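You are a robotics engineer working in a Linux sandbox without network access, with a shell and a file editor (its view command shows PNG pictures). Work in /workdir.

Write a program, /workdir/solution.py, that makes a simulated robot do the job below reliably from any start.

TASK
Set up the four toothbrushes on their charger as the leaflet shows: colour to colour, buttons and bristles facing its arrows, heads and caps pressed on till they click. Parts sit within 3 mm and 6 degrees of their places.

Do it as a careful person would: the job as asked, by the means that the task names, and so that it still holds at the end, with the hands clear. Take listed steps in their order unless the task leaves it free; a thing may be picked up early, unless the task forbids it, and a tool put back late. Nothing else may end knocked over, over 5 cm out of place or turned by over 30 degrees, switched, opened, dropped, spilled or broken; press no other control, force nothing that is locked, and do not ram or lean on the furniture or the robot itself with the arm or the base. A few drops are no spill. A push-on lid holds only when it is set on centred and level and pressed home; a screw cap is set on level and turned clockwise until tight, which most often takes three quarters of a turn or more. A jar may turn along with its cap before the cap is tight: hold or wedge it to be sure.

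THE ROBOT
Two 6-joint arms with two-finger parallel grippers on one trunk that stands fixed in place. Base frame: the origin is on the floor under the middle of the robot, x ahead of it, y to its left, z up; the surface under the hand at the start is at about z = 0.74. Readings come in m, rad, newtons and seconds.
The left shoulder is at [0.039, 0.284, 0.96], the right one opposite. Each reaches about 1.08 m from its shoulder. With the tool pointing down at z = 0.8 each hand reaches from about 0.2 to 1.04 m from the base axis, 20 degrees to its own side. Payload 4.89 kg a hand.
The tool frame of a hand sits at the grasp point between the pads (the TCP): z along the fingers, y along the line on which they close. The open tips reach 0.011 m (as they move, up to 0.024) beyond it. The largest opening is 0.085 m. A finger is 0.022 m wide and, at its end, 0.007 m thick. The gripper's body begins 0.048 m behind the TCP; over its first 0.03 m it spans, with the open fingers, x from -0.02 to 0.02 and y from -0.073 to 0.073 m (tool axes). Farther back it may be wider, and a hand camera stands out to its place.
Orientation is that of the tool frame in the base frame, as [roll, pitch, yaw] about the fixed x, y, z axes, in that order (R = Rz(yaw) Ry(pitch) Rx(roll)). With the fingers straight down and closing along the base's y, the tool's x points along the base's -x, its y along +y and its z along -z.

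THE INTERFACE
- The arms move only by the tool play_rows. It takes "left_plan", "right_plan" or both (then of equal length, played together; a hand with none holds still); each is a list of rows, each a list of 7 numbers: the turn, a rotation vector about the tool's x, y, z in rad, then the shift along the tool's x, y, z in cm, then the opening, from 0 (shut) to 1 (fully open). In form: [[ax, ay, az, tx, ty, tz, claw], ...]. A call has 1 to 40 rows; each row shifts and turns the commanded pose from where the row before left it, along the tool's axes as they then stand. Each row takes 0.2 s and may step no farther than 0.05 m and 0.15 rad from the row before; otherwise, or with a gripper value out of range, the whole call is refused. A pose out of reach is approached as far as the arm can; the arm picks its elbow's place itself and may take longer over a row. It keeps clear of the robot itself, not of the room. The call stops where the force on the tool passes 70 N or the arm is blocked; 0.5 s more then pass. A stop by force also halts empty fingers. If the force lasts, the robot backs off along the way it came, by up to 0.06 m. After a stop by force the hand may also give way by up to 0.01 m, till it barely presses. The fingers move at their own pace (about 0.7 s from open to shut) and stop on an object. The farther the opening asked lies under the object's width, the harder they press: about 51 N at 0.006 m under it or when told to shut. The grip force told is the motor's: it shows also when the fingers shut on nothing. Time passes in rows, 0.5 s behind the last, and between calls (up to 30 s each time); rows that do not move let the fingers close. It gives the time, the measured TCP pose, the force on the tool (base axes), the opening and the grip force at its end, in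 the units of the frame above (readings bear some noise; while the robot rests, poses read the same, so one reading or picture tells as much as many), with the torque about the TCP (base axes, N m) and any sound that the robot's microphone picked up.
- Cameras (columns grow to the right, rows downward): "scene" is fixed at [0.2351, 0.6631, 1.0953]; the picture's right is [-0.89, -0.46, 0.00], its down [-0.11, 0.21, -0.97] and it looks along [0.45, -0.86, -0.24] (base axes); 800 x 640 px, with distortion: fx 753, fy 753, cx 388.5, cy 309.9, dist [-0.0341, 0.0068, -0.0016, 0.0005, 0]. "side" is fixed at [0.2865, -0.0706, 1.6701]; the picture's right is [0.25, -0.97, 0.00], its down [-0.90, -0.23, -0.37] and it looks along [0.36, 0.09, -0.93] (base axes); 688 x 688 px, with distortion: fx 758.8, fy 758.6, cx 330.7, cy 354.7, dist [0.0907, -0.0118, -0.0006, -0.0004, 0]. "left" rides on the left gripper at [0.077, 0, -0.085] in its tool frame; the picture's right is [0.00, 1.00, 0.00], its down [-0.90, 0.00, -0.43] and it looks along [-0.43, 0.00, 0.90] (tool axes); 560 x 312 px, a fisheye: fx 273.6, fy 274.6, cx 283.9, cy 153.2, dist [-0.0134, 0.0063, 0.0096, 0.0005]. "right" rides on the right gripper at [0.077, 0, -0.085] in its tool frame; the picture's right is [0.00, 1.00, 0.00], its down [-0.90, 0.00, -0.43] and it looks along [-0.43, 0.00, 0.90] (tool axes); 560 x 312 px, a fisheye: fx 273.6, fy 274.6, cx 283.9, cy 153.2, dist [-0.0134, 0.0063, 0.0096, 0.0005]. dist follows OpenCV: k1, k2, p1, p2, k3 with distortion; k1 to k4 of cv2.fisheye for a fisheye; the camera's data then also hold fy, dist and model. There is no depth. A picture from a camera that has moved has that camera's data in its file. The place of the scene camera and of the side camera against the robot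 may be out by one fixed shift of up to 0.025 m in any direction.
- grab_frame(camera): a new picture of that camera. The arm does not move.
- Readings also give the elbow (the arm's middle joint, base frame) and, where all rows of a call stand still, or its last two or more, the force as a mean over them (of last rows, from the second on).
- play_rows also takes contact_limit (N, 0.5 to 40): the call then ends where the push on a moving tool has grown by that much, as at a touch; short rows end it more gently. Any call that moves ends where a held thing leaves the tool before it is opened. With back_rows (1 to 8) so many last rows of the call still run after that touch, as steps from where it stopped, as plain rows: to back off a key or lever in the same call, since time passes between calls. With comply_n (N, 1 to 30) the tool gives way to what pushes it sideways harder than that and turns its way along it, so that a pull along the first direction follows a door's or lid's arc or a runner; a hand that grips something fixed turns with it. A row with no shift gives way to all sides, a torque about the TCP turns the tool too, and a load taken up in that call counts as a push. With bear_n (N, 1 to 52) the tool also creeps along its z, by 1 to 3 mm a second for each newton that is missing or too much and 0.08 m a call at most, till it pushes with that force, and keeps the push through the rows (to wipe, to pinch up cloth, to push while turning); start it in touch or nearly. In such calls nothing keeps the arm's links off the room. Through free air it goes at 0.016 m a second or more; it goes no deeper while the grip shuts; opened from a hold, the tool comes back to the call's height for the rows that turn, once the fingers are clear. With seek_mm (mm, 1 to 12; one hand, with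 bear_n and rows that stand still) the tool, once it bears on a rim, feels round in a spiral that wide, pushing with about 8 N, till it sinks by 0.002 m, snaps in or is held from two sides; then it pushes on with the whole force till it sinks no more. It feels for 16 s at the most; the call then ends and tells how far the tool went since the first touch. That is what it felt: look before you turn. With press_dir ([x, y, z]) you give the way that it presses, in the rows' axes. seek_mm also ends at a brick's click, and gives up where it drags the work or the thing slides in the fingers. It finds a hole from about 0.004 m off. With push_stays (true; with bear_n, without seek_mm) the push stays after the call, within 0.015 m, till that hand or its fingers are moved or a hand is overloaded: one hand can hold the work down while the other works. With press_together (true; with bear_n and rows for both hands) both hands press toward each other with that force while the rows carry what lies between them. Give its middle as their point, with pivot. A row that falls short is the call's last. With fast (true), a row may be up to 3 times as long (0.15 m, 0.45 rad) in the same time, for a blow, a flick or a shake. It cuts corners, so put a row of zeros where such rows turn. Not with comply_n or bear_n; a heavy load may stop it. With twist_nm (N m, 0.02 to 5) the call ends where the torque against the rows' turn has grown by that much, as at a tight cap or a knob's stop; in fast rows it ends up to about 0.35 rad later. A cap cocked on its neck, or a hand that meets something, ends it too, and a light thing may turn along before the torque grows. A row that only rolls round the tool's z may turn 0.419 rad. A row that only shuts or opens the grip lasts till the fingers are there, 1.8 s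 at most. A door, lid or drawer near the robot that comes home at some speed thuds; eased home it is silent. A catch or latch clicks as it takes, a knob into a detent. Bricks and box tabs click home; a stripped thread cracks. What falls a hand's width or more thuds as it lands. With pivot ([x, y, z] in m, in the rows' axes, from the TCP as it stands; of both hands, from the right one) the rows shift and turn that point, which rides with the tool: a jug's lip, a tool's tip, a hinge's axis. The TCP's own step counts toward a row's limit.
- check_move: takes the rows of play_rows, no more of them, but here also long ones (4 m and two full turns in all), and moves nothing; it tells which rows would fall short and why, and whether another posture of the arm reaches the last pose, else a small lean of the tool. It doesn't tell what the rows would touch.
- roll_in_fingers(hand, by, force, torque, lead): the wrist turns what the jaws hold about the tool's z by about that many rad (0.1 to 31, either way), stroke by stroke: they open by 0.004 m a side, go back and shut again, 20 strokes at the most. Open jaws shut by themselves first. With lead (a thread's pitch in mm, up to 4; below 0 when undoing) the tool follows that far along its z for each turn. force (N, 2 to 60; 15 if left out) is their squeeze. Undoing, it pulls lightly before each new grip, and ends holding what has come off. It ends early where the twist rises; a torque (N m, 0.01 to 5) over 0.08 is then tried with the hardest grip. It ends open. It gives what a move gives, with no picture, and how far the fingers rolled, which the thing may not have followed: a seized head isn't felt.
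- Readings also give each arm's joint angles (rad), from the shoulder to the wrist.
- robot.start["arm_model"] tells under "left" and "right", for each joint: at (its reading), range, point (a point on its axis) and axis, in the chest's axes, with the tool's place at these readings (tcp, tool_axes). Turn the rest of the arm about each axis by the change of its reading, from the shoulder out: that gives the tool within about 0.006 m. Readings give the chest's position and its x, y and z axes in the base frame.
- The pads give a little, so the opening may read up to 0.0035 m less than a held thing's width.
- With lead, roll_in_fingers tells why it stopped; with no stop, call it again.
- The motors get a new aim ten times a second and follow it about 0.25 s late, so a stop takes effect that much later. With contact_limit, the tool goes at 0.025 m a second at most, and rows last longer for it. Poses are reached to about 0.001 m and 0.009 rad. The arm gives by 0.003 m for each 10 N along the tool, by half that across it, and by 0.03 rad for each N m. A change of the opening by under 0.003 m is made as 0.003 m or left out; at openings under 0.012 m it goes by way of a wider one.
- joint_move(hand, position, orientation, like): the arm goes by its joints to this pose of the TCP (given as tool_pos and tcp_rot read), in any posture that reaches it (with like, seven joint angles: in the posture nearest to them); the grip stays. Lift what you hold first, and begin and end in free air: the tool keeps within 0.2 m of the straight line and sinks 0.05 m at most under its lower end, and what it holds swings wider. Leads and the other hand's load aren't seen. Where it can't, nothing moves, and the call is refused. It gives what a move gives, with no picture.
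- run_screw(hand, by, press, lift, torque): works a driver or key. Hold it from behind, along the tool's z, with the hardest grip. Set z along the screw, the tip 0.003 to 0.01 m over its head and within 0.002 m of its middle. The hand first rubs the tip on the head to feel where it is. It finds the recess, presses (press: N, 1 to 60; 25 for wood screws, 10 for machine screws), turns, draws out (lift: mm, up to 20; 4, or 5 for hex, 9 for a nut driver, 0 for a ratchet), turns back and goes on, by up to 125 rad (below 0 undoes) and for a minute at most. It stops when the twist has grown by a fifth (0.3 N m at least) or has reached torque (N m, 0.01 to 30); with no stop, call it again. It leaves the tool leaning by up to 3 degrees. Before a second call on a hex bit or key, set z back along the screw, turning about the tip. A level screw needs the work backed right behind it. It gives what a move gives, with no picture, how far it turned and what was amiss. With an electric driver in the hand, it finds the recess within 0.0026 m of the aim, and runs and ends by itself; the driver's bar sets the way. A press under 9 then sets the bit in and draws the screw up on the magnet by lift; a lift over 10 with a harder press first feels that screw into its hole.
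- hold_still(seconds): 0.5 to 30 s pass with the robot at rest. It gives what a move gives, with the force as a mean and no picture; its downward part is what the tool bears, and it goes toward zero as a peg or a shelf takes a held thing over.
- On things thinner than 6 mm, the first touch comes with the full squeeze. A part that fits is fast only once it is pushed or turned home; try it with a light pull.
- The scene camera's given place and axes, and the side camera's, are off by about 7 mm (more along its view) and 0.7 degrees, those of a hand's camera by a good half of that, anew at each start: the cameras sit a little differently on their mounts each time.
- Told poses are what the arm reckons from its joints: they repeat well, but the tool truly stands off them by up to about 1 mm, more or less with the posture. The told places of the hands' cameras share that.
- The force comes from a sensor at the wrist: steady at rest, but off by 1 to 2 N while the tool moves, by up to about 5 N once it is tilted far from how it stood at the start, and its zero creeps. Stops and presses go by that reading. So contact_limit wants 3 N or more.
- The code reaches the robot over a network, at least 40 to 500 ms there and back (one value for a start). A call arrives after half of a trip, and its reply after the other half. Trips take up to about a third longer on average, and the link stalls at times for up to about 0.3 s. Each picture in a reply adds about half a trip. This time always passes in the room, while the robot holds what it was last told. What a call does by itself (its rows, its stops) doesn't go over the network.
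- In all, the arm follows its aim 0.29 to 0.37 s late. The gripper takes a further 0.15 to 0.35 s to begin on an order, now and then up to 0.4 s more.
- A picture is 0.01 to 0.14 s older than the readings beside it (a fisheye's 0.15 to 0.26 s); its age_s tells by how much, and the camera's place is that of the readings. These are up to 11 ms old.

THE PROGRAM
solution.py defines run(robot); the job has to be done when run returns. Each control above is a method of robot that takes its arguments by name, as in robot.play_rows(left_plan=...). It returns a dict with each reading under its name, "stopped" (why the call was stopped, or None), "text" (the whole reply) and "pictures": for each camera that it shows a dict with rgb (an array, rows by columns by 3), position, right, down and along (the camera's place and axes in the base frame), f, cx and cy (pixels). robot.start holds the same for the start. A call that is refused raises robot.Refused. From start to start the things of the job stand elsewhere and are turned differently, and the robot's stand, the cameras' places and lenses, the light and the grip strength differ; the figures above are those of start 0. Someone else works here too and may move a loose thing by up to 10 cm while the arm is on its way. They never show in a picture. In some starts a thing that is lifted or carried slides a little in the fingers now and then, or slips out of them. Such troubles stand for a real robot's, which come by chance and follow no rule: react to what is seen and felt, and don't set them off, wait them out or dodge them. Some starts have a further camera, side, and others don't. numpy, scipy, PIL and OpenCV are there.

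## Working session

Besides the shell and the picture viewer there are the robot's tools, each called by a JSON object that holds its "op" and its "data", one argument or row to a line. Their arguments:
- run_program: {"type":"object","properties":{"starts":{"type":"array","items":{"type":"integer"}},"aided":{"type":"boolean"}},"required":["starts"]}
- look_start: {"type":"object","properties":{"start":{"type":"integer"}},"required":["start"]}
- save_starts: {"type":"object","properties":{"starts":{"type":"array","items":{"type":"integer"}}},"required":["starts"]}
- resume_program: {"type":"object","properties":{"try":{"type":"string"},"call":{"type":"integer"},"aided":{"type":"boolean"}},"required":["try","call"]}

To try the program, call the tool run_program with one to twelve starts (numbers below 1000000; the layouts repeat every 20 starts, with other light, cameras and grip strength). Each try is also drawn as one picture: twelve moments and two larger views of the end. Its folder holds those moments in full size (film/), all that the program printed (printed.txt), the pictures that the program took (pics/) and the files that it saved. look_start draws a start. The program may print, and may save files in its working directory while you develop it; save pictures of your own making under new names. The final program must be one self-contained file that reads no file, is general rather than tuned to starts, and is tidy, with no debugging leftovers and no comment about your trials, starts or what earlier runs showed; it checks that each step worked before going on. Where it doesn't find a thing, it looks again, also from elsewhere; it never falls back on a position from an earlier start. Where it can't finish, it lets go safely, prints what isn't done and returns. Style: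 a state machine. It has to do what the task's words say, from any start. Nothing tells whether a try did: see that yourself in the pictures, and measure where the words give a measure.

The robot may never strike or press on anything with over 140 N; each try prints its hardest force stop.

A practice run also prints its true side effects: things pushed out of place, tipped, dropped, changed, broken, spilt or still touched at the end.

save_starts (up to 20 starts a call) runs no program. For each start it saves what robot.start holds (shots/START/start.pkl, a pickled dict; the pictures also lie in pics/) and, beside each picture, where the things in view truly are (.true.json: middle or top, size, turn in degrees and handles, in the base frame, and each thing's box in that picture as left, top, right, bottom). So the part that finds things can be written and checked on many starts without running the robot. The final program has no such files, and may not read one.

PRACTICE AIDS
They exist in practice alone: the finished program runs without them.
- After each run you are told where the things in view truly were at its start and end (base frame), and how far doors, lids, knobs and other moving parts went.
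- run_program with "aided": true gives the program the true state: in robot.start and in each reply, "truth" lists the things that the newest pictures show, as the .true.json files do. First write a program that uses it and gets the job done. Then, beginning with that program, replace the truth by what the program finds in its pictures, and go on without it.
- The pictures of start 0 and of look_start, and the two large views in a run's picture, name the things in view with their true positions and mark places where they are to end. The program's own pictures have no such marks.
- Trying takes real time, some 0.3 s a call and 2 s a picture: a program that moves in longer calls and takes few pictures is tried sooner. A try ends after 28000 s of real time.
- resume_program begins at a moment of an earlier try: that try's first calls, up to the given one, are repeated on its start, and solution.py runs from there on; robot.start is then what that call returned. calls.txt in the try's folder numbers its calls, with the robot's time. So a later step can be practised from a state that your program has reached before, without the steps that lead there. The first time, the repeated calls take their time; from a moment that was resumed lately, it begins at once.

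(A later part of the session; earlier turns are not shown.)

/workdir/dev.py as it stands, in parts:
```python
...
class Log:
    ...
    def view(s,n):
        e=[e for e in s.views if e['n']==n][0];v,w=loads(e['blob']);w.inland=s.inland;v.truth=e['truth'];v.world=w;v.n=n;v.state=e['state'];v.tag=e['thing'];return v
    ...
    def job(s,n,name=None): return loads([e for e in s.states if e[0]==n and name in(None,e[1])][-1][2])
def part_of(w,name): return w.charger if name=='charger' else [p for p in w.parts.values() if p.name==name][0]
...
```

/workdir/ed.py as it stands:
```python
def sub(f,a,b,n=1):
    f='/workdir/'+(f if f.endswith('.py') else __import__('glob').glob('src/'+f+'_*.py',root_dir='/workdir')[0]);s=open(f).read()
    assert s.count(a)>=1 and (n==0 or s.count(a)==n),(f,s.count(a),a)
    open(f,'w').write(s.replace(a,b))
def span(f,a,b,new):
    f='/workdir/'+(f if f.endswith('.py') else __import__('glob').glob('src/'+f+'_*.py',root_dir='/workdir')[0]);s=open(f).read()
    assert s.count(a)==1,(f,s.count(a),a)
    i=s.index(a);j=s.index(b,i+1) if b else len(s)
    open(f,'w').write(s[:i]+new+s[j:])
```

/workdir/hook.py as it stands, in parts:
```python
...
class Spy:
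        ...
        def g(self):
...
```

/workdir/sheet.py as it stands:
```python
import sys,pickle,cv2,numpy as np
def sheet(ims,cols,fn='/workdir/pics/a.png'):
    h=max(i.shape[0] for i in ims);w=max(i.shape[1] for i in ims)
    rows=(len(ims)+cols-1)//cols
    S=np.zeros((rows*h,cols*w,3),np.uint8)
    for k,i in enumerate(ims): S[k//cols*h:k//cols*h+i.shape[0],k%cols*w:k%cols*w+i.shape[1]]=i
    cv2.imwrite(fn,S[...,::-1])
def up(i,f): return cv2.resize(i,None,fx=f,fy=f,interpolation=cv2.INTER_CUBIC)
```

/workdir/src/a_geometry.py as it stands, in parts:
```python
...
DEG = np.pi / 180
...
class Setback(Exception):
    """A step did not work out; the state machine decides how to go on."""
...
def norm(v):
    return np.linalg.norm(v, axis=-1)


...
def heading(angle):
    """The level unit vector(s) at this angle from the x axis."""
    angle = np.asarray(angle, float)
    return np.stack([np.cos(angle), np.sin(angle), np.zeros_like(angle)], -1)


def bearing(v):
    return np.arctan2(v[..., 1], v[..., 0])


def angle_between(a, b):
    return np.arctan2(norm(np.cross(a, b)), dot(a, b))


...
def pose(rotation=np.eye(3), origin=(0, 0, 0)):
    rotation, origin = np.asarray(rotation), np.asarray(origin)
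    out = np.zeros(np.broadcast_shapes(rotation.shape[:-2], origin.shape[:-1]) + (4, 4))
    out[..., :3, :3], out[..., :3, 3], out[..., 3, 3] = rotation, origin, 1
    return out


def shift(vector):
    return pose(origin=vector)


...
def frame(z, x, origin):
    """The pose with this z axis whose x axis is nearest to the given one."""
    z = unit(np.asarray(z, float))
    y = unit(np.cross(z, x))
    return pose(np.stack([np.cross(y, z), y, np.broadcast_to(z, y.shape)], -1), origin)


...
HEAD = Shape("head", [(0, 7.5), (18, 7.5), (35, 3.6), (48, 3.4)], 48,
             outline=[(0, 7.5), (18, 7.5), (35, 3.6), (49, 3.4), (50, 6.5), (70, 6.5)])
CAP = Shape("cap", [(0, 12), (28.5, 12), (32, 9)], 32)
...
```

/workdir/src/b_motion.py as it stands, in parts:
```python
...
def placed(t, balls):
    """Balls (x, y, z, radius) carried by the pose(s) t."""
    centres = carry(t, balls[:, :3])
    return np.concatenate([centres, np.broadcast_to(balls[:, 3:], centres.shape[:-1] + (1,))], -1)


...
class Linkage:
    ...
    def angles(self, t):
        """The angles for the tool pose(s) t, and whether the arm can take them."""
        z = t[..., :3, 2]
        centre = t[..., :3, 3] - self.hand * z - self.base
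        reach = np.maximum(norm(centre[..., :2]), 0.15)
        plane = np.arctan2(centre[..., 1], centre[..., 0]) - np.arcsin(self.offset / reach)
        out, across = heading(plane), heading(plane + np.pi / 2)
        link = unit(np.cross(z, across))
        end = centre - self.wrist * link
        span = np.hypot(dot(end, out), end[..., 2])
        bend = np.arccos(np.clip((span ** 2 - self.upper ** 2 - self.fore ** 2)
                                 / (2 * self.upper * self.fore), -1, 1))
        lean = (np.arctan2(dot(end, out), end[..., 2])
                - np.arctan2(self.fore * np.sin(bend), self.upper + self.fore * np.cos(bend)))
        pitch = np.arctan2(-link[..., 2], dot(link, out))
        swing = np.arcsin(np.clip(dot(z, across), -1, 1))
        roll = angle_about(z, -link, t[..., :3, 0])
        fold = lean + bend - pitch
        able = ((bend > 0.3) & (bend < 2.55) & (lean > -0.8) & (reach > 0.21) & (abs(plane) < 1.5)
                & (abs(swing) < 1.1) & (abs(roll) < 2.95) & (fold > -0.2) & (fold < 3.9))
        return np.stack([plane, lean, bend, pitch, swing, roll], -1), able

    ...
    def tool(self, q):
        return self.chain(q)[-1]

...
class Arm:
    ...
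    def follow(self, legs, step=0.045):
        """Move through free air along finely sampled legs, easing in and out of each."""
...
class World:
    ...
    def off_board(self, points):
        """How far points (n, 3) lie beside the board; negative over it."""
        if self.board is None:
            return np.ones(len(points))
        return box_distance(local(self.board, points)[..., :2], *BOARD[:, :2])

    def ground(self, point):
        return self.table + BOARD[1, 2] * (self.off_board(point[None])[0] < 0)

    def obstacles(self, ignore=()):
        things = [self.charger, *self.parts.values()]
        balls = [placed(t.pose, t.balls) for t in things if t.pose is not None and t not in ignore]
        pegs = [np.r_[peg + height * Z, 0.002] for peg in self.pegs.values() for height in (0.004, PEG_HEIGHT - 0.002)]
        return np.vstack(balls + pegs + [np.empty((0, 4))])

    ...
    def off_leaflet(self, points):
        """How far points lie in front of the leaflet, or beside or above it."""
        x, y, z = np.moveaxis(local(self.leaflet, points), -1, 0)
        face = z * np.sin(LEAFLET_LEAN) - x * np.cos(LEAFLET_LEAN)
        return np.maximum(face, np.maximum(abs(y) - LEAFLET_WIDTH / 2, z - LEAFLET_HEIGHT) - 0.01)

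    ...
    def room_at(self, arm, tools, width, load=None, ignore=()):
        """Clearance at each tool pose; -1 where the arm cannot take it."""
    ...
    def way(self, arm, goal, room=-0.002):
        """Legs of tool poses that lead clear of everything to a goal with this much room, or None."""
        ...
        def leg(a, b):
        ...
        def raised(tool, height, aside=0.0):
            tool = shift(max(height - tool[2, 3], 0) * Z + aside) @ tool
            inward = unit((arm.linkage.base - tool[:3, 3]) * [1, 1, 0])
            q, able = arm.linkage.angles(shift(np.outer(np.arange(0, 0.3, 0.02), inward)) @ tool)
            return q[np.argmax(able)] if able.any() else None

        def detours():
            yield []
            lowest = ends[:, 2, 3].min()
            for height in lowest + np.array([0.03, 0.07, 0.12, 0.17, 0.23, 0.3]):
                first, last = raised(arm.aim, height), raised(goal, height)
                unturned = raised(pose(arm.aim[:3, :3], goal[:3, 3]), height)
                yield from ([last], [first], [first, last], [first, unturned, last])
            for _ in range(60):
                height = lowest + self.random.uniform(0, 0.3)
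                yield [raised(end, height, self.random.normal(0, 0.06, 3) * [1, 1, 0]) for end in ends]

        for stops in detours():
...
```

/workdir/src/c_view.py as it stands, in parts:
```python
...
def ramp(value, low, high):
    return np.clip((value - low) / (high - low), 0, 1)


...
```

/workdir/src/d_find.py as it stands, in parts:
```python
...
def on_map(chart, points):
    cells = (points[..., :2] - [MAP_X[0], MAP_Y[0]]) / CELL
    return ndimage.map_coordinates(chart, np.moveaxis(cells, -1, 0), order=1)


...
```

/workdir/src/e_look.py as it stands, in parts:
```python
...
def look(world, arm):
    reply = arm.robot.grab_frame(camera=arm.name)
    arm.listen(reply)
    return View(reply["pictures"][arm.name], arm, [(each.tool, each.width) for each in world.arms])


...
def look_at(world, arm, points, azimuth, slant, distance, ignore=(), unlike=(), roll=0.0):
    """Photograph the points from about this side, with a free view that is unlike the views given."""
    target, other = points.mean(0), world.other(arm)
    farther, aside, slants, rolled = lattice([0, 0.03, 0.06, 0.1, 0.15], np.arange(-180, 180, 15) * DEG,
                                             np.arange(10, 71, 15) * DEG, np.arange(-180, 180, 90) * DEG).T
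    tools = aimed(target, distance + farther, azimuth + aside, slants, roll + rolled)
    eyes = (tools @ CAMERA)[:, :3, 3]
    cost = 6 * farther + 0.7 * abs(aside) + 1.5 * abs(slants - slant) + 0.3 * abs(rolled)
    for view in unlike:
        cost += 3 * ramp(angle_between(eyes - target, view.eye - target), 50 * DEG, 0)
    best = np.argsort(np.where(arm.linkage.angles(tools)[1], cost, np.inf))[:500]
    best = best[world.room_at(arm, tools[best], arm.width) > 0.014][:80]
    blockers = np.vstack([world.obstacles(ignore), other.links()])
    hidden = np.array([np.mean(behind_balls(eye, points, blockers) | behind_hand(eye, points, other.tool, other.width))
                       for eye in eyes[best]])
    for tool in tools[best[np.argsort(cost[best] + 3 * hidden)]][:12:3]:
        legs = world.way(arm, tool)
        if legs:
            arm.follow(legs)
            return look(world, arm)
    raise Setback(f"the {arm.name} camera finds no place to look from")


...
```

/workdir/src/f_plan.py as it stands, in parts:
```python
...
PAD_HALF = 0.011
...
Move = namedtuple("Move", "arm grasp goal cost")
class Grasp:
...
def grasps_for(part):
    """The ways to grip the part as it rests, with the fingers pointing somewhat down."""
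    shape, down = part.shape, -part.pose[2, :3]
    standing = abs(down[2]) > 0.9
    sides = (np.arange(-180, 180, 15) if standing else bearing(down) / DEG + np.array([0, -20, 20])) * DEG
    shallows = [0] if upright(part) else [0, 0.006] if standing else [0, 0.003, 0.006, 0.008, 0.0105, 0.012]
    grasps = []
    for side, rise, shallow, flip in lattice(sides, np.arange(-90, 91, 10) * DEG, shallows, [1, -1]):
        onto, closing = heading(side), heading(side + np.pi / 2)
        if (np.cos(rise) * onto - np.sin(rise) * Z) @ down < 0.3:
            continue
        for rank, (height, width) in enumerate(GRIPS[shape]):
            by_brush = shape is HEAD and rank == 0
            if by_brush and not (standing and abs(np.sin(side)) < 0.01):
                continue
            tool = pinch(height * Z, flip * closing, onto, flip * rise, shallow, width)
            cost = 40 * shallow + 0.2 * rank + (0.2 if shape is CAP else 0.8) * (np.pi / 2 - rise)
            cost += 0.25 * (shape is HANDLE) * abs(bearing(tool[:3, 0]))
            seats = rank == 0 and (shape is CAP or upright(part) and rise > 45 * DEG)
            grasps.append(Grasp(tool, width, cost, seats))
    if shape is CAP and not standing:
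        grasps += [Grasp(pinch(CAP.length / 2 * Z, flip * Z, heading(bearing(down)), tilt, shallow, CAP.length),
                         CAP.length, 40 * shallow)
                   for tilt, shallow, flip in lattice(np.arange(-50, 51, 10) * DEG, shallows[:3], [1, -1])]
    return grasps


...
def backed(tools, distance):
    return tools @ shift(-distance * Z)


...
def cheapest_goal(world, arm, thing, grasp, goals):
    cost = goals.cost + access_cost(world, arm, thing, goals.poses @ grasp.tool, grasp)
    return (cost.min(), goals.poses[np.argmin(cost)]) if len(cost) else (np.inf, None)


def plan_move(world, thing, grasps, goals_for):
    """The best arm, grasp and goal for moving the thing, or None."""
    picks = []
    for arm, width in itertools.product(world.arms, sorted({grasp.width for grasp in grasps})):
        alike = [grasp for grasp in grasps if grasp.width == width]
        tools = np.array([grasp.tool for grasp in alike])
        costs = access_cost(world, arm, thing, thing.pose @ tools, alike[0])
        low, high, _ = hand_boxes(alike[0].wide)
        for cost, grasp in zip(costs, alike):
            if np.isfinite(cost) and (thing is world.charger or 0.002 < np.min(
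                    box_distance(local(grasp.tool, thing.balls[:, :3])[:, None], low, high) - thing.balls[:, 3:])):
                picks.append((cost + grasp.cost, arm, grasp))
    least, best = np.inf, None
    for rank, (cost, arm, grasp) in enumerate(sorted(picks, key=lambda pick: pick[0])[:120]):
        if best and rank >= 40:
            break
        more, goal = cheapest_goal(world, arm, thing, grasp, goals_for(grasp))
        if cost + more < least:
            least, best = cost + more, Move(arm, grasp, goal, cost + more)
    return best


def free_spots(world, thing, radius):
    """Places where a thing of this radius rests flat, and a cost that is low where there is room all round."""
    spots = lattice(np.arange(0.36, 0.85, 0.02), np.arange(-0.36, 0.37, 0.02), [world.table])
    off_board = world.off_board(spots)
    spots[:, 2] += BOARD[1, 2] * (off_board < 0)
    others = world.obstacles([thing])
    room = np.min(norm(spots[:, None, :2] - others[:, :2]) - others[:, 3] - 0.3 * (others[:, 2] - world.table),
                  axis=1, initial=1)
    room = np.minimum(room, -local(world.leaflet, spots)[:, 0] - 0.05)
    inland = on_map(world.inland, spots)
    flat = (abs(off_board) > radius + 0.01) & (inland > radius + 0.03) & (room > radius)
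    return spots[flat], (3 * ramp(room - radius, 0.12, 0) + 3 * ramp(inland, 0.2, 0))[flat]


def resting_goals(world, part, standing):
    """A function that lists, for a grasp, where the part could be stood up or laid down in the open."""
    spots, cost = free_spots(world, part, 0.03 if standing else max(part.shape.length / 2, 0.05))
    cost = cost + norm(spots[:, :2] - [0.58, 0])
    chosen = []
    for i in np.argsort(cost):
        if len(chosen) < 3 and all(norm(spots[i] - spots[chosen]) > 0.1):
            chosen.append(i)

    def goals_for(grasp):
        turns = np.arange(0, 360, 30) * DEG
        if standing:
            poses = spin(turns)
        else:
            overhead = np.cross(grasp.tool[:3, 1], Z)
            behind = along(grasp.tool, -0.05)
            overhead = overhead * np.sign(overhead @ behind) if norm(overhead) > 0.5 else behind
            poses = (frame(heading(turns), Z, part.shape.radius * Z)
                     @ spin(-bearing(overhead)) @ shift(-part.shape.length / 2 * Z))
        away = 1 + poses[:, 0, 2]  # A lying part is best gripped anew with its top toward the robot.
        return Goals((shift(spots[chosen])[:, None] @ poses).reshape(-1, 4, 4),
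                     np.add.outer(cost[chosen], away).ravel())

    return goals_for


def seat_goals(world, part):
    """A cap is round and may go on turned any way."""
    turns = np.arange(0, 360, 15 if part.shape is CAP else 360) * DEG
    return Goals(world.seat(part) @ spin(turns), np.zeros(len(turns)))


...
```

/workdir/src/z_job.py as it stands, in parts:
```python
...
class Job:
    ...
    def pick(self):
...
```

View /workdir/pics/a.png

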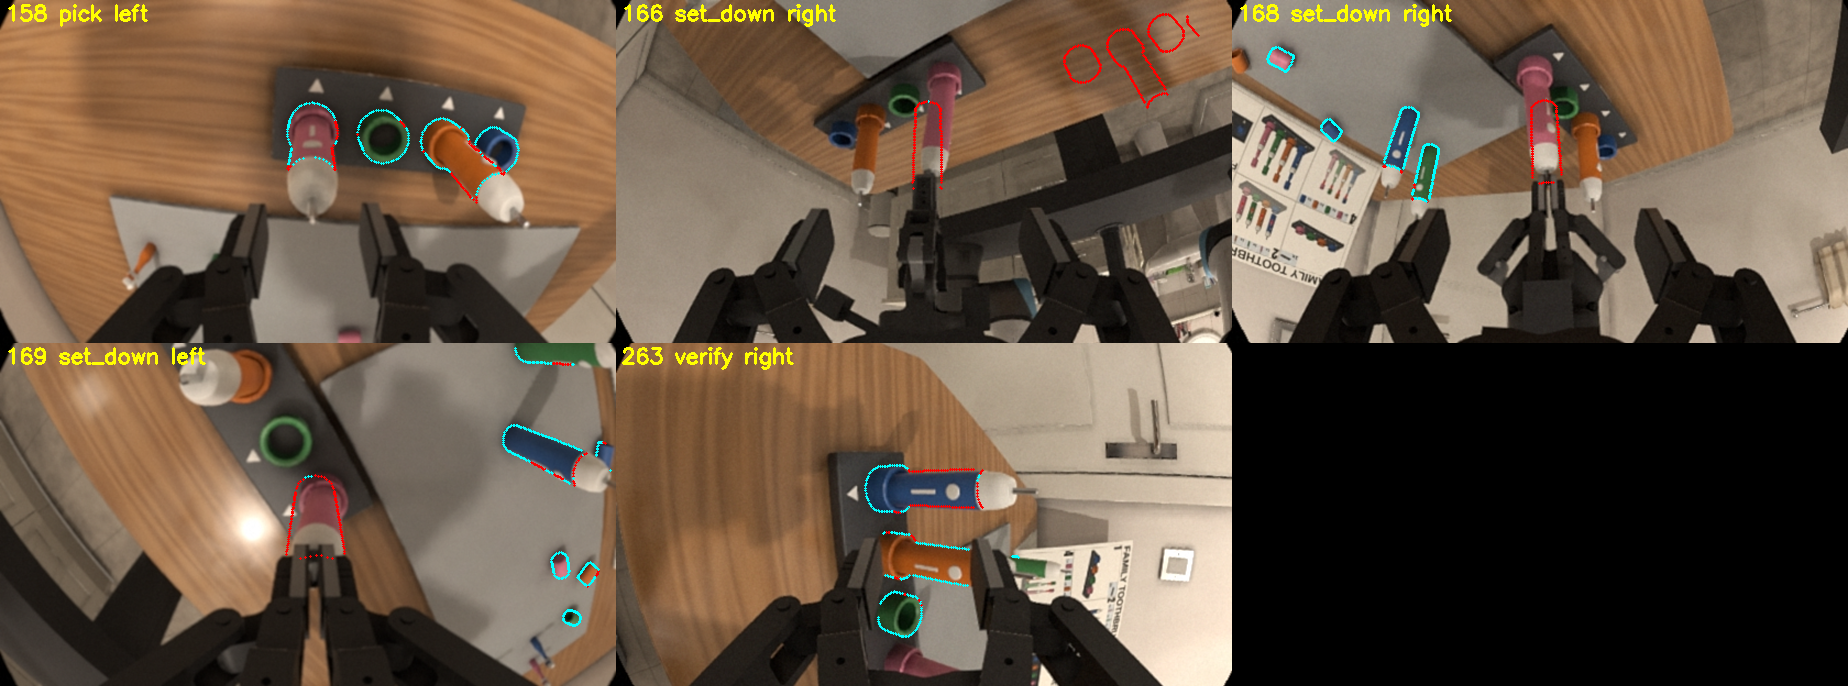

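```bash
cd /workdir && grep -A1 "pick cpu.*pink cap" runs/011_start12/trace.txt | grep -v "^--" | cut -c1-210 | head -10; echo; grep -A1 "pick cpu.*blue cap\|choose cpu.*blue cap" runs/011_start13/trace.txt | grep -v "^--" | cut -c1-210 | head -8; echo; grep -A1 "pick cpu.*blue head" runs/011_start19/trace.txt | grep -v "^--" | cut -c1-210 | head -16;  ./seg 011_start19 400 408 | grep -v plan; grep -B3 -A3 " 70\.\|force on" runs/011_start19/trace.txt | cut -c1-150 | head; ./seg 011_start18 430 446 | grep -v "fit"
```

```text
[384 920s] pick cpu 106 pink cap [0.8076 0.1192 0.7622] tilt 90.0 yaw -166.6 | err [0.6 0.2 0.2] T 90 -2.0
[384 920s]    plan left stage cost 1.31 w 0.032 at [19.  0. 16.] pick z [ 0.  0. -1.] x [-0.22  0.97 -0.  ] place z [ 0.  0. -1.] x [-0. -1. -0.] [0.52  0.24  0.771]
[407 984s] pick cpu 113 pink cap [0.5198 0.2408 0.7521] tilt 90.0 yaw 0.1 | err [-0.2 -0.2  0.1] T 89 0.0
[407 984s]    plan left stage cost 1.22 w 0.032 at [19.  0. 16.] pick z [-0.  0. -1.] x [-0. -1. -0.] place z [ 0.  0. -1.] x [-0. -1. -0.] [0.52  0.24  0.771]
[429 1041s] pick cpu 122 pink cap [0.5189 0.2401 0.7524] tilt 90.0 yaw -2.0 | err [-1.1  0.1  0.4] T 90 -91.0
[429 1041s]    plan left stage cost 1.21 w 0.032 at [19.  0. 16.] pick z [ 0. -0. -1.] x [-0.01 -1.    0.  ] place z [-0. -0. -1.] x [-0. -1.  0.] [0.52  0.24  0.771]
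[450 1096s] pick cpu 130 pink cap [0.5203 0.2404 0.7523] tilt 90.0 yaw 1.0 | err [-0.7  0.4  0.3] T 89 0.0
[450 1096s]    plan left stage cost 1.21 w 0.032 at [19.  0. 16.] pick z [-0.  0. -1.] x [-0.01 -1.   -0.  ] place z [-0. -0. -1.] x [-0. -1.  0.] [0.52  0.24  0.771]
[472 1153s] pick cpu 138 pink cap [0.52   0.2404 0.752 ] tilt 90.0 yaw 0.0 | err [-0.   0.4 -0. ] T 89 0.0
[472 1153s]    plan left stage cost 1.23 w 0.032 at [19.  0. 16.] pick z [-0.  0. -1.] x [-0. -1. -0.] place z [-0. -0. -1.] x [-0. -1.  0.] [0.52  0.24  0.771]

[355 881s] pick cpu 110 blue cap [ 0.8409 -0.2276  0.7621] tilt 90.0 yaw 74.1 | err [-0.1 -0.6  0.1] T 90 -162.0
[355 881s]    plan right seat cost 2.39 w 0.024 at [23.  0. 25.] pick z [ 0.13  0.48 -0.87] x [0.22 0.84 0.5 ] place z [ 0.83  0.24 -0.5 ] x [-0.48 -0.15 -0.86] [0.521 0.085 0.945]
[393 952s] choose cpu 127 blue cap [ 0.8444 -0.1566  0.7663] tilt 180.0 yaw 90.0 | err [ 0.4 -0.6  0.3] T 180 -121.0
[393 952s] plan_part cpu 127 green cap [0.897  0.2012 0.7623] tilt 90.0 yaw -20.5 | err [-1.   1.2  0.3] T 89 161.0
[525 1291s] choose cpu 167 blue cap [ 0.844  -0.1563  0.7658] tilt 180.0 yaw 90.0 | err [ 0.  -0.3 -0.2] T 180 -121.0
[525 1291s] plan_part cpu 167 orange cap [ 0.8852 -0.1068  0.7621] tilt 90.0 yaw 40.8 | err [0.2 0.2 0.1] T 90 130.0
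[565 1392s] choose cpu 176 blue cap [ 0.844  -0.1565  0.7658] tilt 180.0 yaw 90.0 | err [ 0.  -0.5 -0.2] T 180 -121.0
[565 1392s] plan_part cpu 176 blue cap [ 0.844  -0.1565  0.7658] tilt 180.0 yaw 90.0 | err [ 0.  -0.5 -0.2] T 180 -121.0

[282 728s] pick cpu 90 blue head [ 0.6862 -0.3021  0.7858] tilt 0.0 yaw -128.8 | err [ 0.2 -0.1  0.8] T 0 -120.0
[282 728s]    plan right seat cost 0.81 w 0.01 at [ 0.  0. 65.] pick z [-0. -0. -1.] x [-0.78  0.63 -0.  ] place z [ 0.  0. -1.] x [-1. -0. -0.] [ 0.441 -0.031  0.943]
[401 1002s] pick cpu 143 blue head [ 0.6342 -0.2613  0.7567] tilt 93.0 yaw -132.6 | err [ 0.2  0.7 -0.3] T 93 -32.0
[401 1002s]    plan right stage cost 3.29 w 0.015 at [25. -0. 18.] pick z [ 0.04 -0.03 -1.  ] x [-0.85  0.53 -0.05] place z [-0. -0. -1.] x [-1.  0.  0.] [0.498 0.26  0.773]
[413 1032s] pick cpu 148 blue head [ 0.6334 -0.2627  0.7568] tilt 93.0 yaw -132.1 | err [ 0.4  0.3 -0.2] T 93 -27.0
[413 1032s]    plan right stage cost 3.28 w 0.015 at [25. -0. 18.] pick z [ 0.05 -0.02 -1.  ] x [-0.89  0.45 -0.05] place z [ 0.  0. -1.] x [-1.  0.  0.] [0.498 0.26  0.773]
[424 1059s] pick cpu 154 blue head [ 0.6316 -0.2662  0.7568] tilt 93.0 yaw -132.2 | err [-0.4  0.8 -0.2] T 93 -26.0
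[424 1059s]    plan right stage cost 3.28 w 0.015 at [25. -0. 18.] pick z [ 0.05 -0.02 -1.  ] x [-0.9   0.44 -0.05] place z [ 0.  0. -1.] x [-1.  0.  0.] [0.498 0.26  0.773]
[435 1087s] pick cpu 159 blue head [ 0.6313 -0.2667  0.7568] tilt 93.0 yaw -131.9 | err [-0.7  0.3 -0.2] T 93 -23.0
[435 1087s]    plan right stage cost 3.27 w 0.015 at [25. -0. 18.] pick z [ 0.05 -0.02 -1.  ] x [-0.92  0.4  -0.05] place z [ 0.  0. -1.] x [-1.  0.  0.] [0.498 0.26  0.773]
[446 1114s] pick cpu 164 blue head [ 0.6303 -0.2706  0.757 ] tilt 93.0 yaw -131.6 | err [ 0.3  0.4 -0. ] T 93 -21.0
[446 1114s]    plan right stage cost 3.26 w 0.015 at [25. -0. 18.] pick z [ 0.05 -0.02 -1.  ] x [-0.93  0.36 -0.05] place z [-0. -0. -1.] x [-1.  0.  0.] [0.498 0.26  0.773]
[457 1141s] pick cpu 169 blue head [ 0.6299 -0.2714  0.7567] tilt 93.0 yaw -131.6 | err [-0.1 -0.4 -0.3] T 93 -21.0
[457 1141s]    plan right stage cost 3.28 w 0.015 at [25. -0. 18.] pick z [ 0.05 -0.02 -1.  ] x [-0.93  0.36 -0.05] place z [-0. -0. -1.] x [-1.  0.  0.] [0.498 0.26  0.773]
[497 1235s] pick cpu 193 blue head [ 0.6443 -0.2194  0.7568] tilt 93.0 yaw -103.2 | err [-0.7  0.6 -0.2] T 93 -13.0
[497 1235s]    plan right stage cost 3.32 w 0.015 at [25. -0. 18.] pick z [ 0.05 -0.01 -1.  ] x [-0.97  0.22 -0.05] place z [ 0. -0. -1.] x [-1.  0.  0.] [0.498 0.26  0.773]
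[401 1002s] pick cpu 143 blue head [ 0.6342 -0.2613  0.7567] tilt 93.0 yaw -132.6 | err [ 0.2  0.7 -0.3] T 93 -32.0
[404 1012s]    fit pick [1.] moved 0.2 0.1 blue head [ 0.634  -0.2614  0.7567] tilt 93.0 yaw -132.5 | err [ 0.   0.6 -0.3] T 93 -32.0
[407 1019s]       right z 0.7884 F [-1.  0. 11.] w 0.0   
[407 1019s]    NOTE pick: the grip on the blue head is 0.0 mm wide
[435 1131s] slide_on cpu 125 
[436 1134s]       right z 0.9704 F [-3.  0. -2.] w 0.023   
[437 1139s]       right z 0.9392 F [-2.  1.  0.] w 0.023 stopped in row 17 (right hand): the forc  
[437 1139s]    NOTE HEIGHT 2.3458458295206976
[439 1139s]    NOTE OFF [ 1.06880909 -0.4342241   2.62719267]
[439 1139s] press cpu 125 
[440 1141s]       right z 0.9391 F [-2.  2.  8.] w 0.023   
[441 1143s]       right z 0.9388 F [-2.  1. 14.] w 0.023   
[442 1144s]       right z 0.9376 F [-2.  1. 18.] w 0.023  snap 
[443 1146s]       right z 0.9379 F [-3.  2.  2.] w 0.023   
[444 1148s]       right z 0.9379 F [-2.  0. -2.] w 0.0385   
[445 1150s]       right z 0.9362 F [-2.  0. -2.] w 0.0385   ['right hand out of reach, approached as far as the arm can']
[445 1150s] SETBACK the right arm stopped on its way: out of reach
[445 1150s]    NOTE press: the right arm stopped on its way: out of reach
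[445 1150s] recover cpu 125 
[445 1150s] survey cpu 125 
```

```bash
cd /workdir && grep "stopped in row" runs/011_start19/trace.txt | cut -c1-120 | sed -n '8,30p'; grep -i "force" runs/011_start19/calls.txt | head -3; cat > t19.py <<'E'
from dev import *
L=Log('011_start18');j=L.job(445,'recover');w=j.world;a=w.arms[1]
print(a.linkage.angles(a.aim),a.aim[:3].T.round(3))
j=L.job(439,'press');a=j.world.arms[1];print(a.linkage.angles(a.aim),a.linkage.angles(backed(a.aim,.05)),backed(a.aim,.05)[:3,3])
L=Log('011_start11');j=L.job(263,'plan_part');w=j.world
for a in w.arms: print(a.name,a.linkage.angles(a.aim)[0].round(2),a.aim[:3].T.round(2).tolist(),w.room_at(a,a.aim[None],a.width),w.room_at(a,a.rest[None],a.width))
j=L.job(332,'recover');w=j.world
for a in w.arms: print(a.name,a.linkage.angles(a.aim)[0].round(2),a.aim[:3].T.round(2).tolist(),w.room_at(a,a.aim[None],a.width),w.room_at(a,a.rest[None],a.width))
E
./py t19.py
```

```text
[289 746s]       right z 0.903 F [-0. -0.  0.] w 0.0 stopped in row 5 (right hand): the held   
[289 746s] SETBACK the right arm stopped on its way: stopped in row 5 (right hand): the held thing left the tool; the co
[289 746s]    NOTE line_up: the right arm stopped on its way: stopped in row 5 (right hand): the held thing left the too
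[331 843s]       right z 0.9629 F [-0. -0.  0.] w 0.0 stopped in row 8 (right hand): the held  thud 
[331 843s] SETBACK the right arm stopped on its way: stopped in row 8 (right hand): the held thing left the tool; the co
[331 843s]    NOTE line_up: the right arm stopped on its way: stopped in row 8 (right hand): the held thing left the too
[379 959s]       right z 0.9496 F [-0.  0.  1.] w 0.0097 stopped in row 12 (right hand): the forc  
[464 1160s]       right z 0.8354 F [ 0. -0.  0.] w 0.0 stopped in row 6 (right hand): the held   
[464 1160s] SETBACK the right arm stopped on its way: stopped in row 6 (right hand): the held thing left the tool; the c
[464 1160s]    NOTE set_down: the right arm stopped on its way: stopped in row 6 (right hand): the held thing left the t
[525 1308s]       right z 0.7886 F [-3. -0.  6.] w 0.0 stopped in row 1 (right hand): the force  ['stops so far']
[568 1414s]       right z 0.941 F [-1.  1. -0.] w 0.0232 stopped in row 17 (right hand): the forc snap ['stops so far']
[598 1488s]       right z 0.9408 F [-0.  1.  0.] w 0.0232 stopped in row 17 (right hand): the forc snap ['stops so far']
[628 1569s]       right z 0.9393 F [-1.  1.  3.] w 0.024 stopped in row 17 (right hand): the forc snap ['stops so far']
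(array([0.29967528, 1.10482749, 0.78282764, 1.60277739, 0.29892091, 0.01607192]), True) [[ 0.031  0.026  0.999]
 [-0.001  1.    -0.025]
 [-1.    -0.001  0.031]
 [ 0.494 -0.071  0.936]]
(array([0.31523667, 1.01729327, 0.95016768, 1.6022293 , 0.31125354, 0.00112733]), True) (array([0.29525216, 1.15732443, 0.6721957 , 1.60203474, 0.29127884, 0.00178298]), True) [ 0.51087725 -0.07000813  0.93770411]
left [ 0.05 -0.57  2.08  0.   -0.    0.05] [[-1.0, -0.0, -0.0], [-0.0, 1.0, -0.0], [0.0, -0.0, -1.0], [0.33, 0.3, 1.1]] [0.03311959] [0.03287906]
right [ 1.03  0.91  1.51 -0.88 -0.57  2.24] [[-0.2, 0.96, 0.21], [0.57, -0.06, 0.82], [0.8, 0.28, -0.53], [0.48, 0.28, 0.88]] [0.0189566] [0.04]
left [ 0.05 -0.57  2.08 -0.    0.    0.05] [[-1.0, -0.0, -0.0], [-0.0, 1.0, 0.0], [0.0, 0.0, -1.0], [0.33, 0.3, 1.1]] [0.04] [0.04]
right [ 0.75  0.95  0.54 -0.   -0.    0.78] [[-1.0, 0.02, -0.0], [0.02, 1.0, 0.0], [0.0, 0.0, -1.0], [0.58, 0.25, 1.0]] [0.04] [0.04]
```

```bash
cd /workdir && cat > /tmp/e.py <<'E'
import sys; sys.path.insert(0,'/workdir')
from ed import *
sub('b','(fold > -0.2)','(fold > 0.5)')
sub('b','''            for _ in range(60):
                height = lowest + self.random.uniform(0, 0.3)
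                yield [raised(end, height, self.random.normal(0, 0.06, 3) * [1, 1, 0]) for end in ends]
''','''            trees = [[start]], [[finish]]  # Last resort: random branches from both ends, until they join.
            for own, other in 150 * [trees, trees[::-1]]:
                branch = own[self.random.integers(len(own))]
                step = self.random.normal(0, [0.2, 0.12, 0.15, 0.3, 0.3, 0.5]) * self.random.uniform(0.2, 1.3)
                q, able = arm.linkage.angles(arm.linkage.tool(branch[-1] + step))
                if able and leg(branch[-1], q) is not None:
                    own.append(branch + [q])
                    first, last = (min(tree, key=lambda branch: norm(branch[-1] - q)) for tree in trees)
                    if leg(first[-1], last[-1]) is not None:
                        yield first[1:] + last[:0:-1]
''')
sub('b','for own, other in 150 * [trees, trees[::-1]]:','for own in 150 * trees:')
span('e','    for tool in tools[best[np.argsort','    raise Setback(f"the {arm.name} camera finds','''    cost = cost[best] + 3 * hidden
    for _ in range(min(len(best), 6)):
        choice = best[np.argmin(cost)]
        legs = world.way(arm, tools[choice])
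        if legs:
            arm.follow(legs)
            return look(world, arm)
        cost += 3 * ramp(angle_between(eyes[best] - target, eyes[choice] - target), 60 * DEG, 0)
''')
sub('e','''[:500]
    best = best[world.room_at(arm, tools[best], arm.width) > 0.014][:80]''','''[:900]
    best = best[world.room_at(arm, tools[best], arm.width) > 0.014][:200]''')
sub('f','''        if (np.cos(rise) * onto - np.sin(rise) * Z) @ down < 0.3:
''','''        past_axis = PAD_HALF * (np.cos(rise) + abs(np.sin(rise))) - shallow
        if (np.cos(rise) * onto - np.sin(rise) * Z) @ down < 0.3 or past_axis < 0.0028:
''')
span('f','    least, best = np.inf, None\n','def free_spots','''    moves = []
    for cost, arm, grasp in sorted(picks, key=lambda pick: pick[0]):
        more, goal = cheapest_goal(world, arm, thing, grasp, goals_for(grasp))
        if moves or np.isfinite(more):
            moves.append(Move(arm, grasp, goal, cost + more))
        if len(moves) == 40:
            break
    return min(moves, key=lambda move: move.cost, default=None)


''')
E
python /tmp/e.py; cat > t20.py <<'E'
from dev import *
rng=np.random.default_rng(int(sys.argv[1]))
cases=[('011_start12',384,'pink cap'),('011_start13',525,'blue cap'),('011_start19',401,'blue head'),('011_start9',158,None),('010_start6',522,'pink cap')]
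def plan(w,p):
    G=grasps_for(p);S=seat_goals(w,p)
    for nme,m in (('seat',lambda:plan_move(w,p,[g for g in G if g.seats],lambda g:S)),('stand',lambda:plan_move(w,p,G,resting_goals(w,p,True))),('lie',lambda:plan_move(w,p,G,resting_goals(w,p,False)))):
        m=m()
        if m: return nme,m
    return 'NONE',None
for run,n,name in cases:
    L=Log(run);j=L.job(n);w=j.world;w.inland=L.inland;p=part_of(w,name) if name else j.thing
    for a in w.arms: a.aim=a.tool=a.rest;a.held=None;a.claims=[]
    for k in range(int(sys.argv[2])):
        if k or not name:
            while 1:
                s=np.r_[rng.uniform([.35,-.4],[.9,.4]),0];s[2]=w.ground(s);sh=p.shape
                if sh is CAP and rng.random()<.3: p.pose=frame(-Z,X,s+sh.length*Z)
                else: p.pose=frame(heading(rng.uniform(0,6.3))-.052*Z*(sh is HEAD),Z,s+sh.radius*Z)@shift(-sh.length/4*Z)
                b=placed(p.pose,p.balls);o=w.obstacles([p]);ob=w.off_board(b[:,:3])
                if (norm(b[:,None,:3]-o[:,:3])-b[:,3:]-o[:,3]).min()>.003 and (ob.max()<0 or ob.min()>sh.radius) and on_map(w.inland,s[None])[0]>.03 and w.off_leaflet(b[:,:3]).min()>.015: break
        out='%s %s %s:'%(p.name,p.pose[:2,3].round(2),p.pose[:3,2].round(1));t=time.time()
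        for i in range(5):
            nme,m=plan(w,p);out+=' '+nme
            if nme=='seat' or not m: break
            p.pose=m.goal;out+='%s'%m.goal[:2,3].round(2)+('%d'%(bearing(m.goal[:3,2])/DEG) if nme=='lie' else '')
        print(out,'%.0fs'%(time.time()-t),flush=True)
E
(./py t20.py 0 5 > /tmp/a.txt 2>&1 &  ./py t20.py 1 5 > /tmp/b.txt 2>&1; wait); cat /tmp/a.txt /tmp/b.txt; cat py
```

```text
pink cap [0.79 0.12] [1.  0.2 0. ]: lie[0.54 0.24]180 seat 7s
pink cap [ 0.7  -0.18] [-0. -0. -1.]: lie[0.65 0.17]-30 seat 15s
pink cap [0.37 0.26] [-0.8 -0.6  0. ]: seat 1s
pink cap [0.75 0.04] [ 0.4 -0.9  0. ]: seat 2s
pink cap [0.35 0.29] [-0. -0. -1.]: lie[0.62 0.3 ]180 seat 8s
blue cap [ 0.84 -0.16] [-0. -0. -1.]: lie[0.77 0.13]119 seat 9s
blue cap [ 0.76 -0.26] [-1.  -0.3  0. ]: seat 1s
blue cap [0.42 0.14] [-0.7 -0.7  0. ]: seat 1s
blue cap [0.56 0.41] [-0.4 -0.9  0. ]: seat 2s
blue cap [0.7  0.14] [0.7 0.8 0. ]: seat 2s
blue head [ 0.66 -0.28] [-0.8  0.5 -0.1]: lie[0.52 0.26]180 lie[0.52 0.26]180 lie[0.52 0.26]180 lie[0.52 0.26]180 lie[0.52 0.26]180 20s
blue head [0.75 0.  ] [-0.4  0.9 -0.1]: stand[0.58 0.12] seat 2s
blue head [0.6  0.32] [ 0.9 -0.4 -0.1]: stand[0.58 0.12] seat 2s
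blue head [ 0.69 -0.14] [-0.8  0.6 -0.1]: stand[0.58 0.12] seat 4s
blue head [0.39 0.28] [ 0.2 -1.  -0.1]: stand[0.58 0.12] seat 3s
blue handle [ 0.54 -0.26] [0.8 0.5 0. ]: lie[0.47 0.36]180 lie[0.47 0.36]180 lie[0.47 0.36]180 lie[0.47 0.36]180 lie[0.47 0.36]180 21s
blue handle [0.55 0.1 ] [ 1. -0.  0.]: stand[0.56 0.02] seat 5s
blue handle [0.62 0.06] [ 0.2 -1.   0. ]: stand[0.56 0.02] seat 4s
blue handle [0.59 0.22] [-0.2 -1.   0. ]: stand[0.56 0.02] seat 5s
blue handle [ 0.87 -0.27] [-0.1 -1.   0. ]: stand[0.56 0.02] seat 2s
pink cap [0.8  0.21] [-1.  -0.1  0. ]: seat 2s
pink cap [0.86 0.37] [-0. -0. -1.]: lie[0.6 0.3]180 seat 13s
pink cap [0.82 0.38] [0.6 0.8 0. ]: seat 1s
pink cap [0.89 0.31] [-1.   0.1  0. ]: seat 1s
pink cap [ 0.64 -0.05] [1.  0.3 0. ]: seat 1s
pink cap [0.79 0.12] [1.  0.2 0. ]: lie[0.54 0.24]180 seat 8s
pink cap [0.63 0.36] [-0. -0. -1.]: lie[0.62 0.3 ]180 seat 7s
pink cap [ 0.87 -0.14] [ 0.5 -0.9  0. ]: seat 1s
pink cap [0.76 0.04] [ 0.3 -1.   0. ]: seat 1s
pink cap [ 0.75 -0.17] [ 1.  -0.1  0. ]: seat 1s
blue cap [ 0.84 -0.16] [-0. -0. -1.]: lie[0.77 0.13]119 seat 8s
blue cap [0.88 0.17] [-0.2  1.   0. ]: seat 2s
blue cap [0.43 0.37] [0.7 0.7 0. ]: seat 1s
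blue cap [0.69 0.23] [ 0.9 -0.5  0. ]: seat 1s
blue cap [0.7  0.27] [-0.1  1.   0. ]: seat 1s
blue head [ 0.66 -0.28] [-0.8  0.5 -0.1]: lie[0.52 0.26]180 lie[0.52 0.26]180 lie[0.52 0.26]180 lie[0.52 0.26]180 lie[0.52 0.26]180 23s
blue head [0.83 0.01] [-1.  -0.1 -0.1]: stand[0.54 0.26] seat 2s
blue head [ 0.76 -0.27] [ 0.4 -0.9 -0.1]: stand[0.58 0.12] seat 3s
blue head [0.81 0.3 ] [ 0.7 -0.7 -0.1]: stand[0.54 0.26] seat 2s
blue head [ 0.59 -0.18] [ 1.   0.  -0.1]: stand[0.58 0.12] seat 3s
blue handle [0.69 0.21] [ 0.5 -0.9  0. ]: stand[0.56 0.02] seat 4s
blue handle [0.65 0.3 ] [-0.9  0.5  0. ]: stand[0.56 0.02] seat 4s
blue handle [ 0.69 -0.35] [-0.5 -0.9  0. ]: stand[0.56 0.02] seat 3s
blue handle [0.51 0.12] [0.4 0.9 0. ]: stand[0.56 0.02] seat 6s
blue handle [0.58 0.21] [-0.6 -0.8  0. ]: stand[0.56 0.02] seat 6s
pink cap [0.8  0.21] [-1.  -0.1  0. ]: seat 2s
pink cap [0.58 0.3 ] [ 0.4 -0.9  0. ]: seat 1s
pink cap [0.54 0.03] [-0. -0. -1.]: lie[0.63 0.05]-149 seat 19s
pink cap [ 0.39 -0.19] [-0.3 -1.   0. ]: seat 1s
pink cap [0.6  0.08] [-0.1 -1.   0. ]: seat 1s
#!/bin/sh
ulimit -v 3000000; OMP_NUM_THREADS=1 exec timeout 500 python -W ignore "$@"
```

```bash
cd /workdir && cat > /tmp/e.py <<'E'
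import sys; sys.path.insert(0,'/workdir')
from ed import *
sub('f','''    cost = cost + norm(spots[:, :2] - [0.58, 0])
''','''    cost = cost + 2 * norm(spots[:, :2] - [0.62, 0]) + 2 * ramp(norm(spots - part.pose[:3, 3]), 0.1, 0)
''')
sub('f','len(chosen) < 3','len(chosen) < 4')
sub('f','''        away = 1 + poses[:, 0, 2]  # A lying part is best gripped anew with its top toward the robot.
''','''        lengthwise = 2 * abs(poses[:, 0, 2])  # A part is easiest to raise when it lies across the robot's view.
''')
sub('f','cost[chosen], away)','cost[chosen], lengthwise)')
E
python /tmp/e.py; (./py t20.py 2 14 > /tmp/a.txt 2>&1 &  ./py t20.py 3 14 > /tmp/b.txt 2>&1; wait); cat /tmp/a.txt /tmp/b.txt | wc -l;  cat /tmp/a.txt /tmp/b.txt | grep -E "lie|NONE|stand.*stand|Error"
```

```text
140
pink cap [0.79 0.12] [1.  0.2 0. ]: lie[0.52 0.22]90 seat 10s
pink cap [0.68 0.18] [-0. -0. -1.]: lie[0.62 0.28]90 seat 15s
pink cap [0.7  0.37] [-0.8  0.6  0. ]: lie[0.52 0.22]90 seat 6s
pink cap [ 0.73 -0.31] [-0. -0. -1.]: lie[ 0.7  -0.08]-90 seat 10s
pink cap [ 0.64 -0.23] [-0. -0. -1.]: lie[0.65 0.17]-30 seat 17s
pink cap [ 0.77 -0.07] [-0. -0. -1.]: lie[0.65 0.17]-30 seat 20s
blue cap [ 0.84 -0.16] [-0. -0. -1.]: lie[0.74 0.22]90 seat 9s
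blue cap [0.63 0.37] [-0. -0. -1.]: lie[0.74 0.22]90 seat 10s
blue cap [0.73 0.04] [-0. -0. -1.]: lie[0.74 0.22]90 seat 16s
blue cap [0.85 0.37] [-0. -0. -1.]: lie[0.74 0.22]90 seat 8s
blue cap [0.46 0.05] [0.9 0.4 0. ]: lie[0.74 0.26]-90 seat 9s
blue cap [0.83 0.24] [-0. -0. -1.]: lie[0.72 0.24]90 seat 12s
blue cap [0.89 0.09] [-0. -0. -1.]: lie[0.74 0.22]90 seat 11s
blue head [ 0.66 -0.28] [-0.8  0.5 -0.1]: lie[0.6  0.11]90 stand[0.54 0.26] seat 10s
blue head [0.36 0.34] [-0.5 -0.9 -0.1]: lie[0.6  0.18]-90 stand[0.54 0.26] seat 4s
blue head [0.73 0.3 ] [ 0.1  1.  -0.1]: lie[0.46 0.24]-90 stand[0.58 0.12] seat 9s
blue head [0.74 0.29] [ 0.8  0.6 -0.1]: lie[0.46 0.24]-90 stand[0.58 0.12] seat 10s
blue head [0.75 0.31] [-0.1  1.  -0.1]: lie[0.46 0.24]-90 stand[0.58 0.12] seat 10s
blue handle [0.86 0.37] [ 1.  -0.1  0. ]: lie[0.56 0.09]-90 stand[0.58 0.  ] seat 8s
pink cap [0.4  0.18] [-0. -0. -1.]: lie[0.62 0.06]-90 seat 11s
pink cap [0.65 0.14] [-0. -0. -1.]: lie[0.62 0.02]90 seat 16s
pink cap [ 0.7  -0.39] [-0. -0. -1.]: lie[0.62 0.02]90 seat 9s
pink cap [0.36 0.33] [-0. -0. -1.]: lie[0.62 0.06]-90 seat 8s
pink cap [0.44 0.07] [-0. -0. -1.]: lie[0.62 0.06]-90 seat 13s
pink cap [ 0.66 -0.24] [-0. -0. -1.]: lie[0.62 0.02]90 seat 14s
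pink cap [0.53 0.2 ] [-0. -0. -1.]: lie[0.62 0.06]-90 seat 25s
pink cap [0.79 0.12] [1.  0.2 0. ]: lie[0.52 0.22]90 seat 6s
pink cap [0.35 0.38] [-0. -0. -1.]: lie[0.66 0.14]90 seat 6s
pink cap [0.43 0.16] [-0. -0. -1.]: lie[0.66 0.14]90 seat 12s
blue cap [ 0.84 -0.16] [-0. -0. -1.]: lie[0.74 0.22]90 seat 11s
blue cap [ 0.69 -0.24] [-0. -0. -1.]: lie[0.74 0.22]90 seat 11s
blue cap [0.46 0.28] [-0. -0. -1.]: lie[0.74 0.22]90 seat 12s
blue cap [0.87 0.1 ] [ 1.  -0.2  0. ]: lie[0.74 0.22]90 seat 5s
blue cap [0.78 0.23] [-0. -0. -1.]: lie[0.76 0.12]90 seat 10s
blue cap [ 0.55 -0.33] [-0. -0. -1.]: lie[0.74 0.22]90 seat 11s
blue cap [0.47 0.29] [-0. -0. -1.]: lie[0.74 0.22]90 seat 18s
blue cap [ 0.46 -0.  ] [-0. -0. -1.]: lie[0.74 0.22]90 seat 15s
blue head [ 0.66 -0.28] [-0.8  0.5 -0.1]: lie[0.6  0.11]90 stand[0.54 0.26] seat 8s
blue head [ 0.42 -0.26] [-1.  -0.1 -0.1]: NONE 3s
blue head [0.46 0.33] [ 0.   1.  -0.1]: lie[0.46 0.24]-90 stand[0.58 0.12] seat 8s
blue handle [0.82 0.32] [1.  0.1 0. ]: lie[0.56 0.09]-90 stand[0.58 0.  ] seat 10s
pink cap [0.73 0.3 ] [-0. -0. -1.]: lie[0.62 0.02]90 seat 9s
pink cap [0.59 0.35] [-0. -0. -1.]: lie[0.62 0.06]-90 seat 9s
pink cap [0.7  0.25] [-0. -0. -1.]: lie[0.62 0.02]90 seat 10s
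pink cap [0.57 0.09] [-0. -0. -1.]: lie[0.6  0.22]-90 seat 13s
pink cap [ 0.51 -0.14] [-0. -0. -1.]: lie[0.62 0.02]90 seat 18s
pink cap [0.7  0.21] [-0. -0. -1.]: lie[0.62 0.02]90 seat 15s
pink cap [0.5  0.07] [-0. -0. -1.]: lie[0.62 0.06]-90 seat 23s
```

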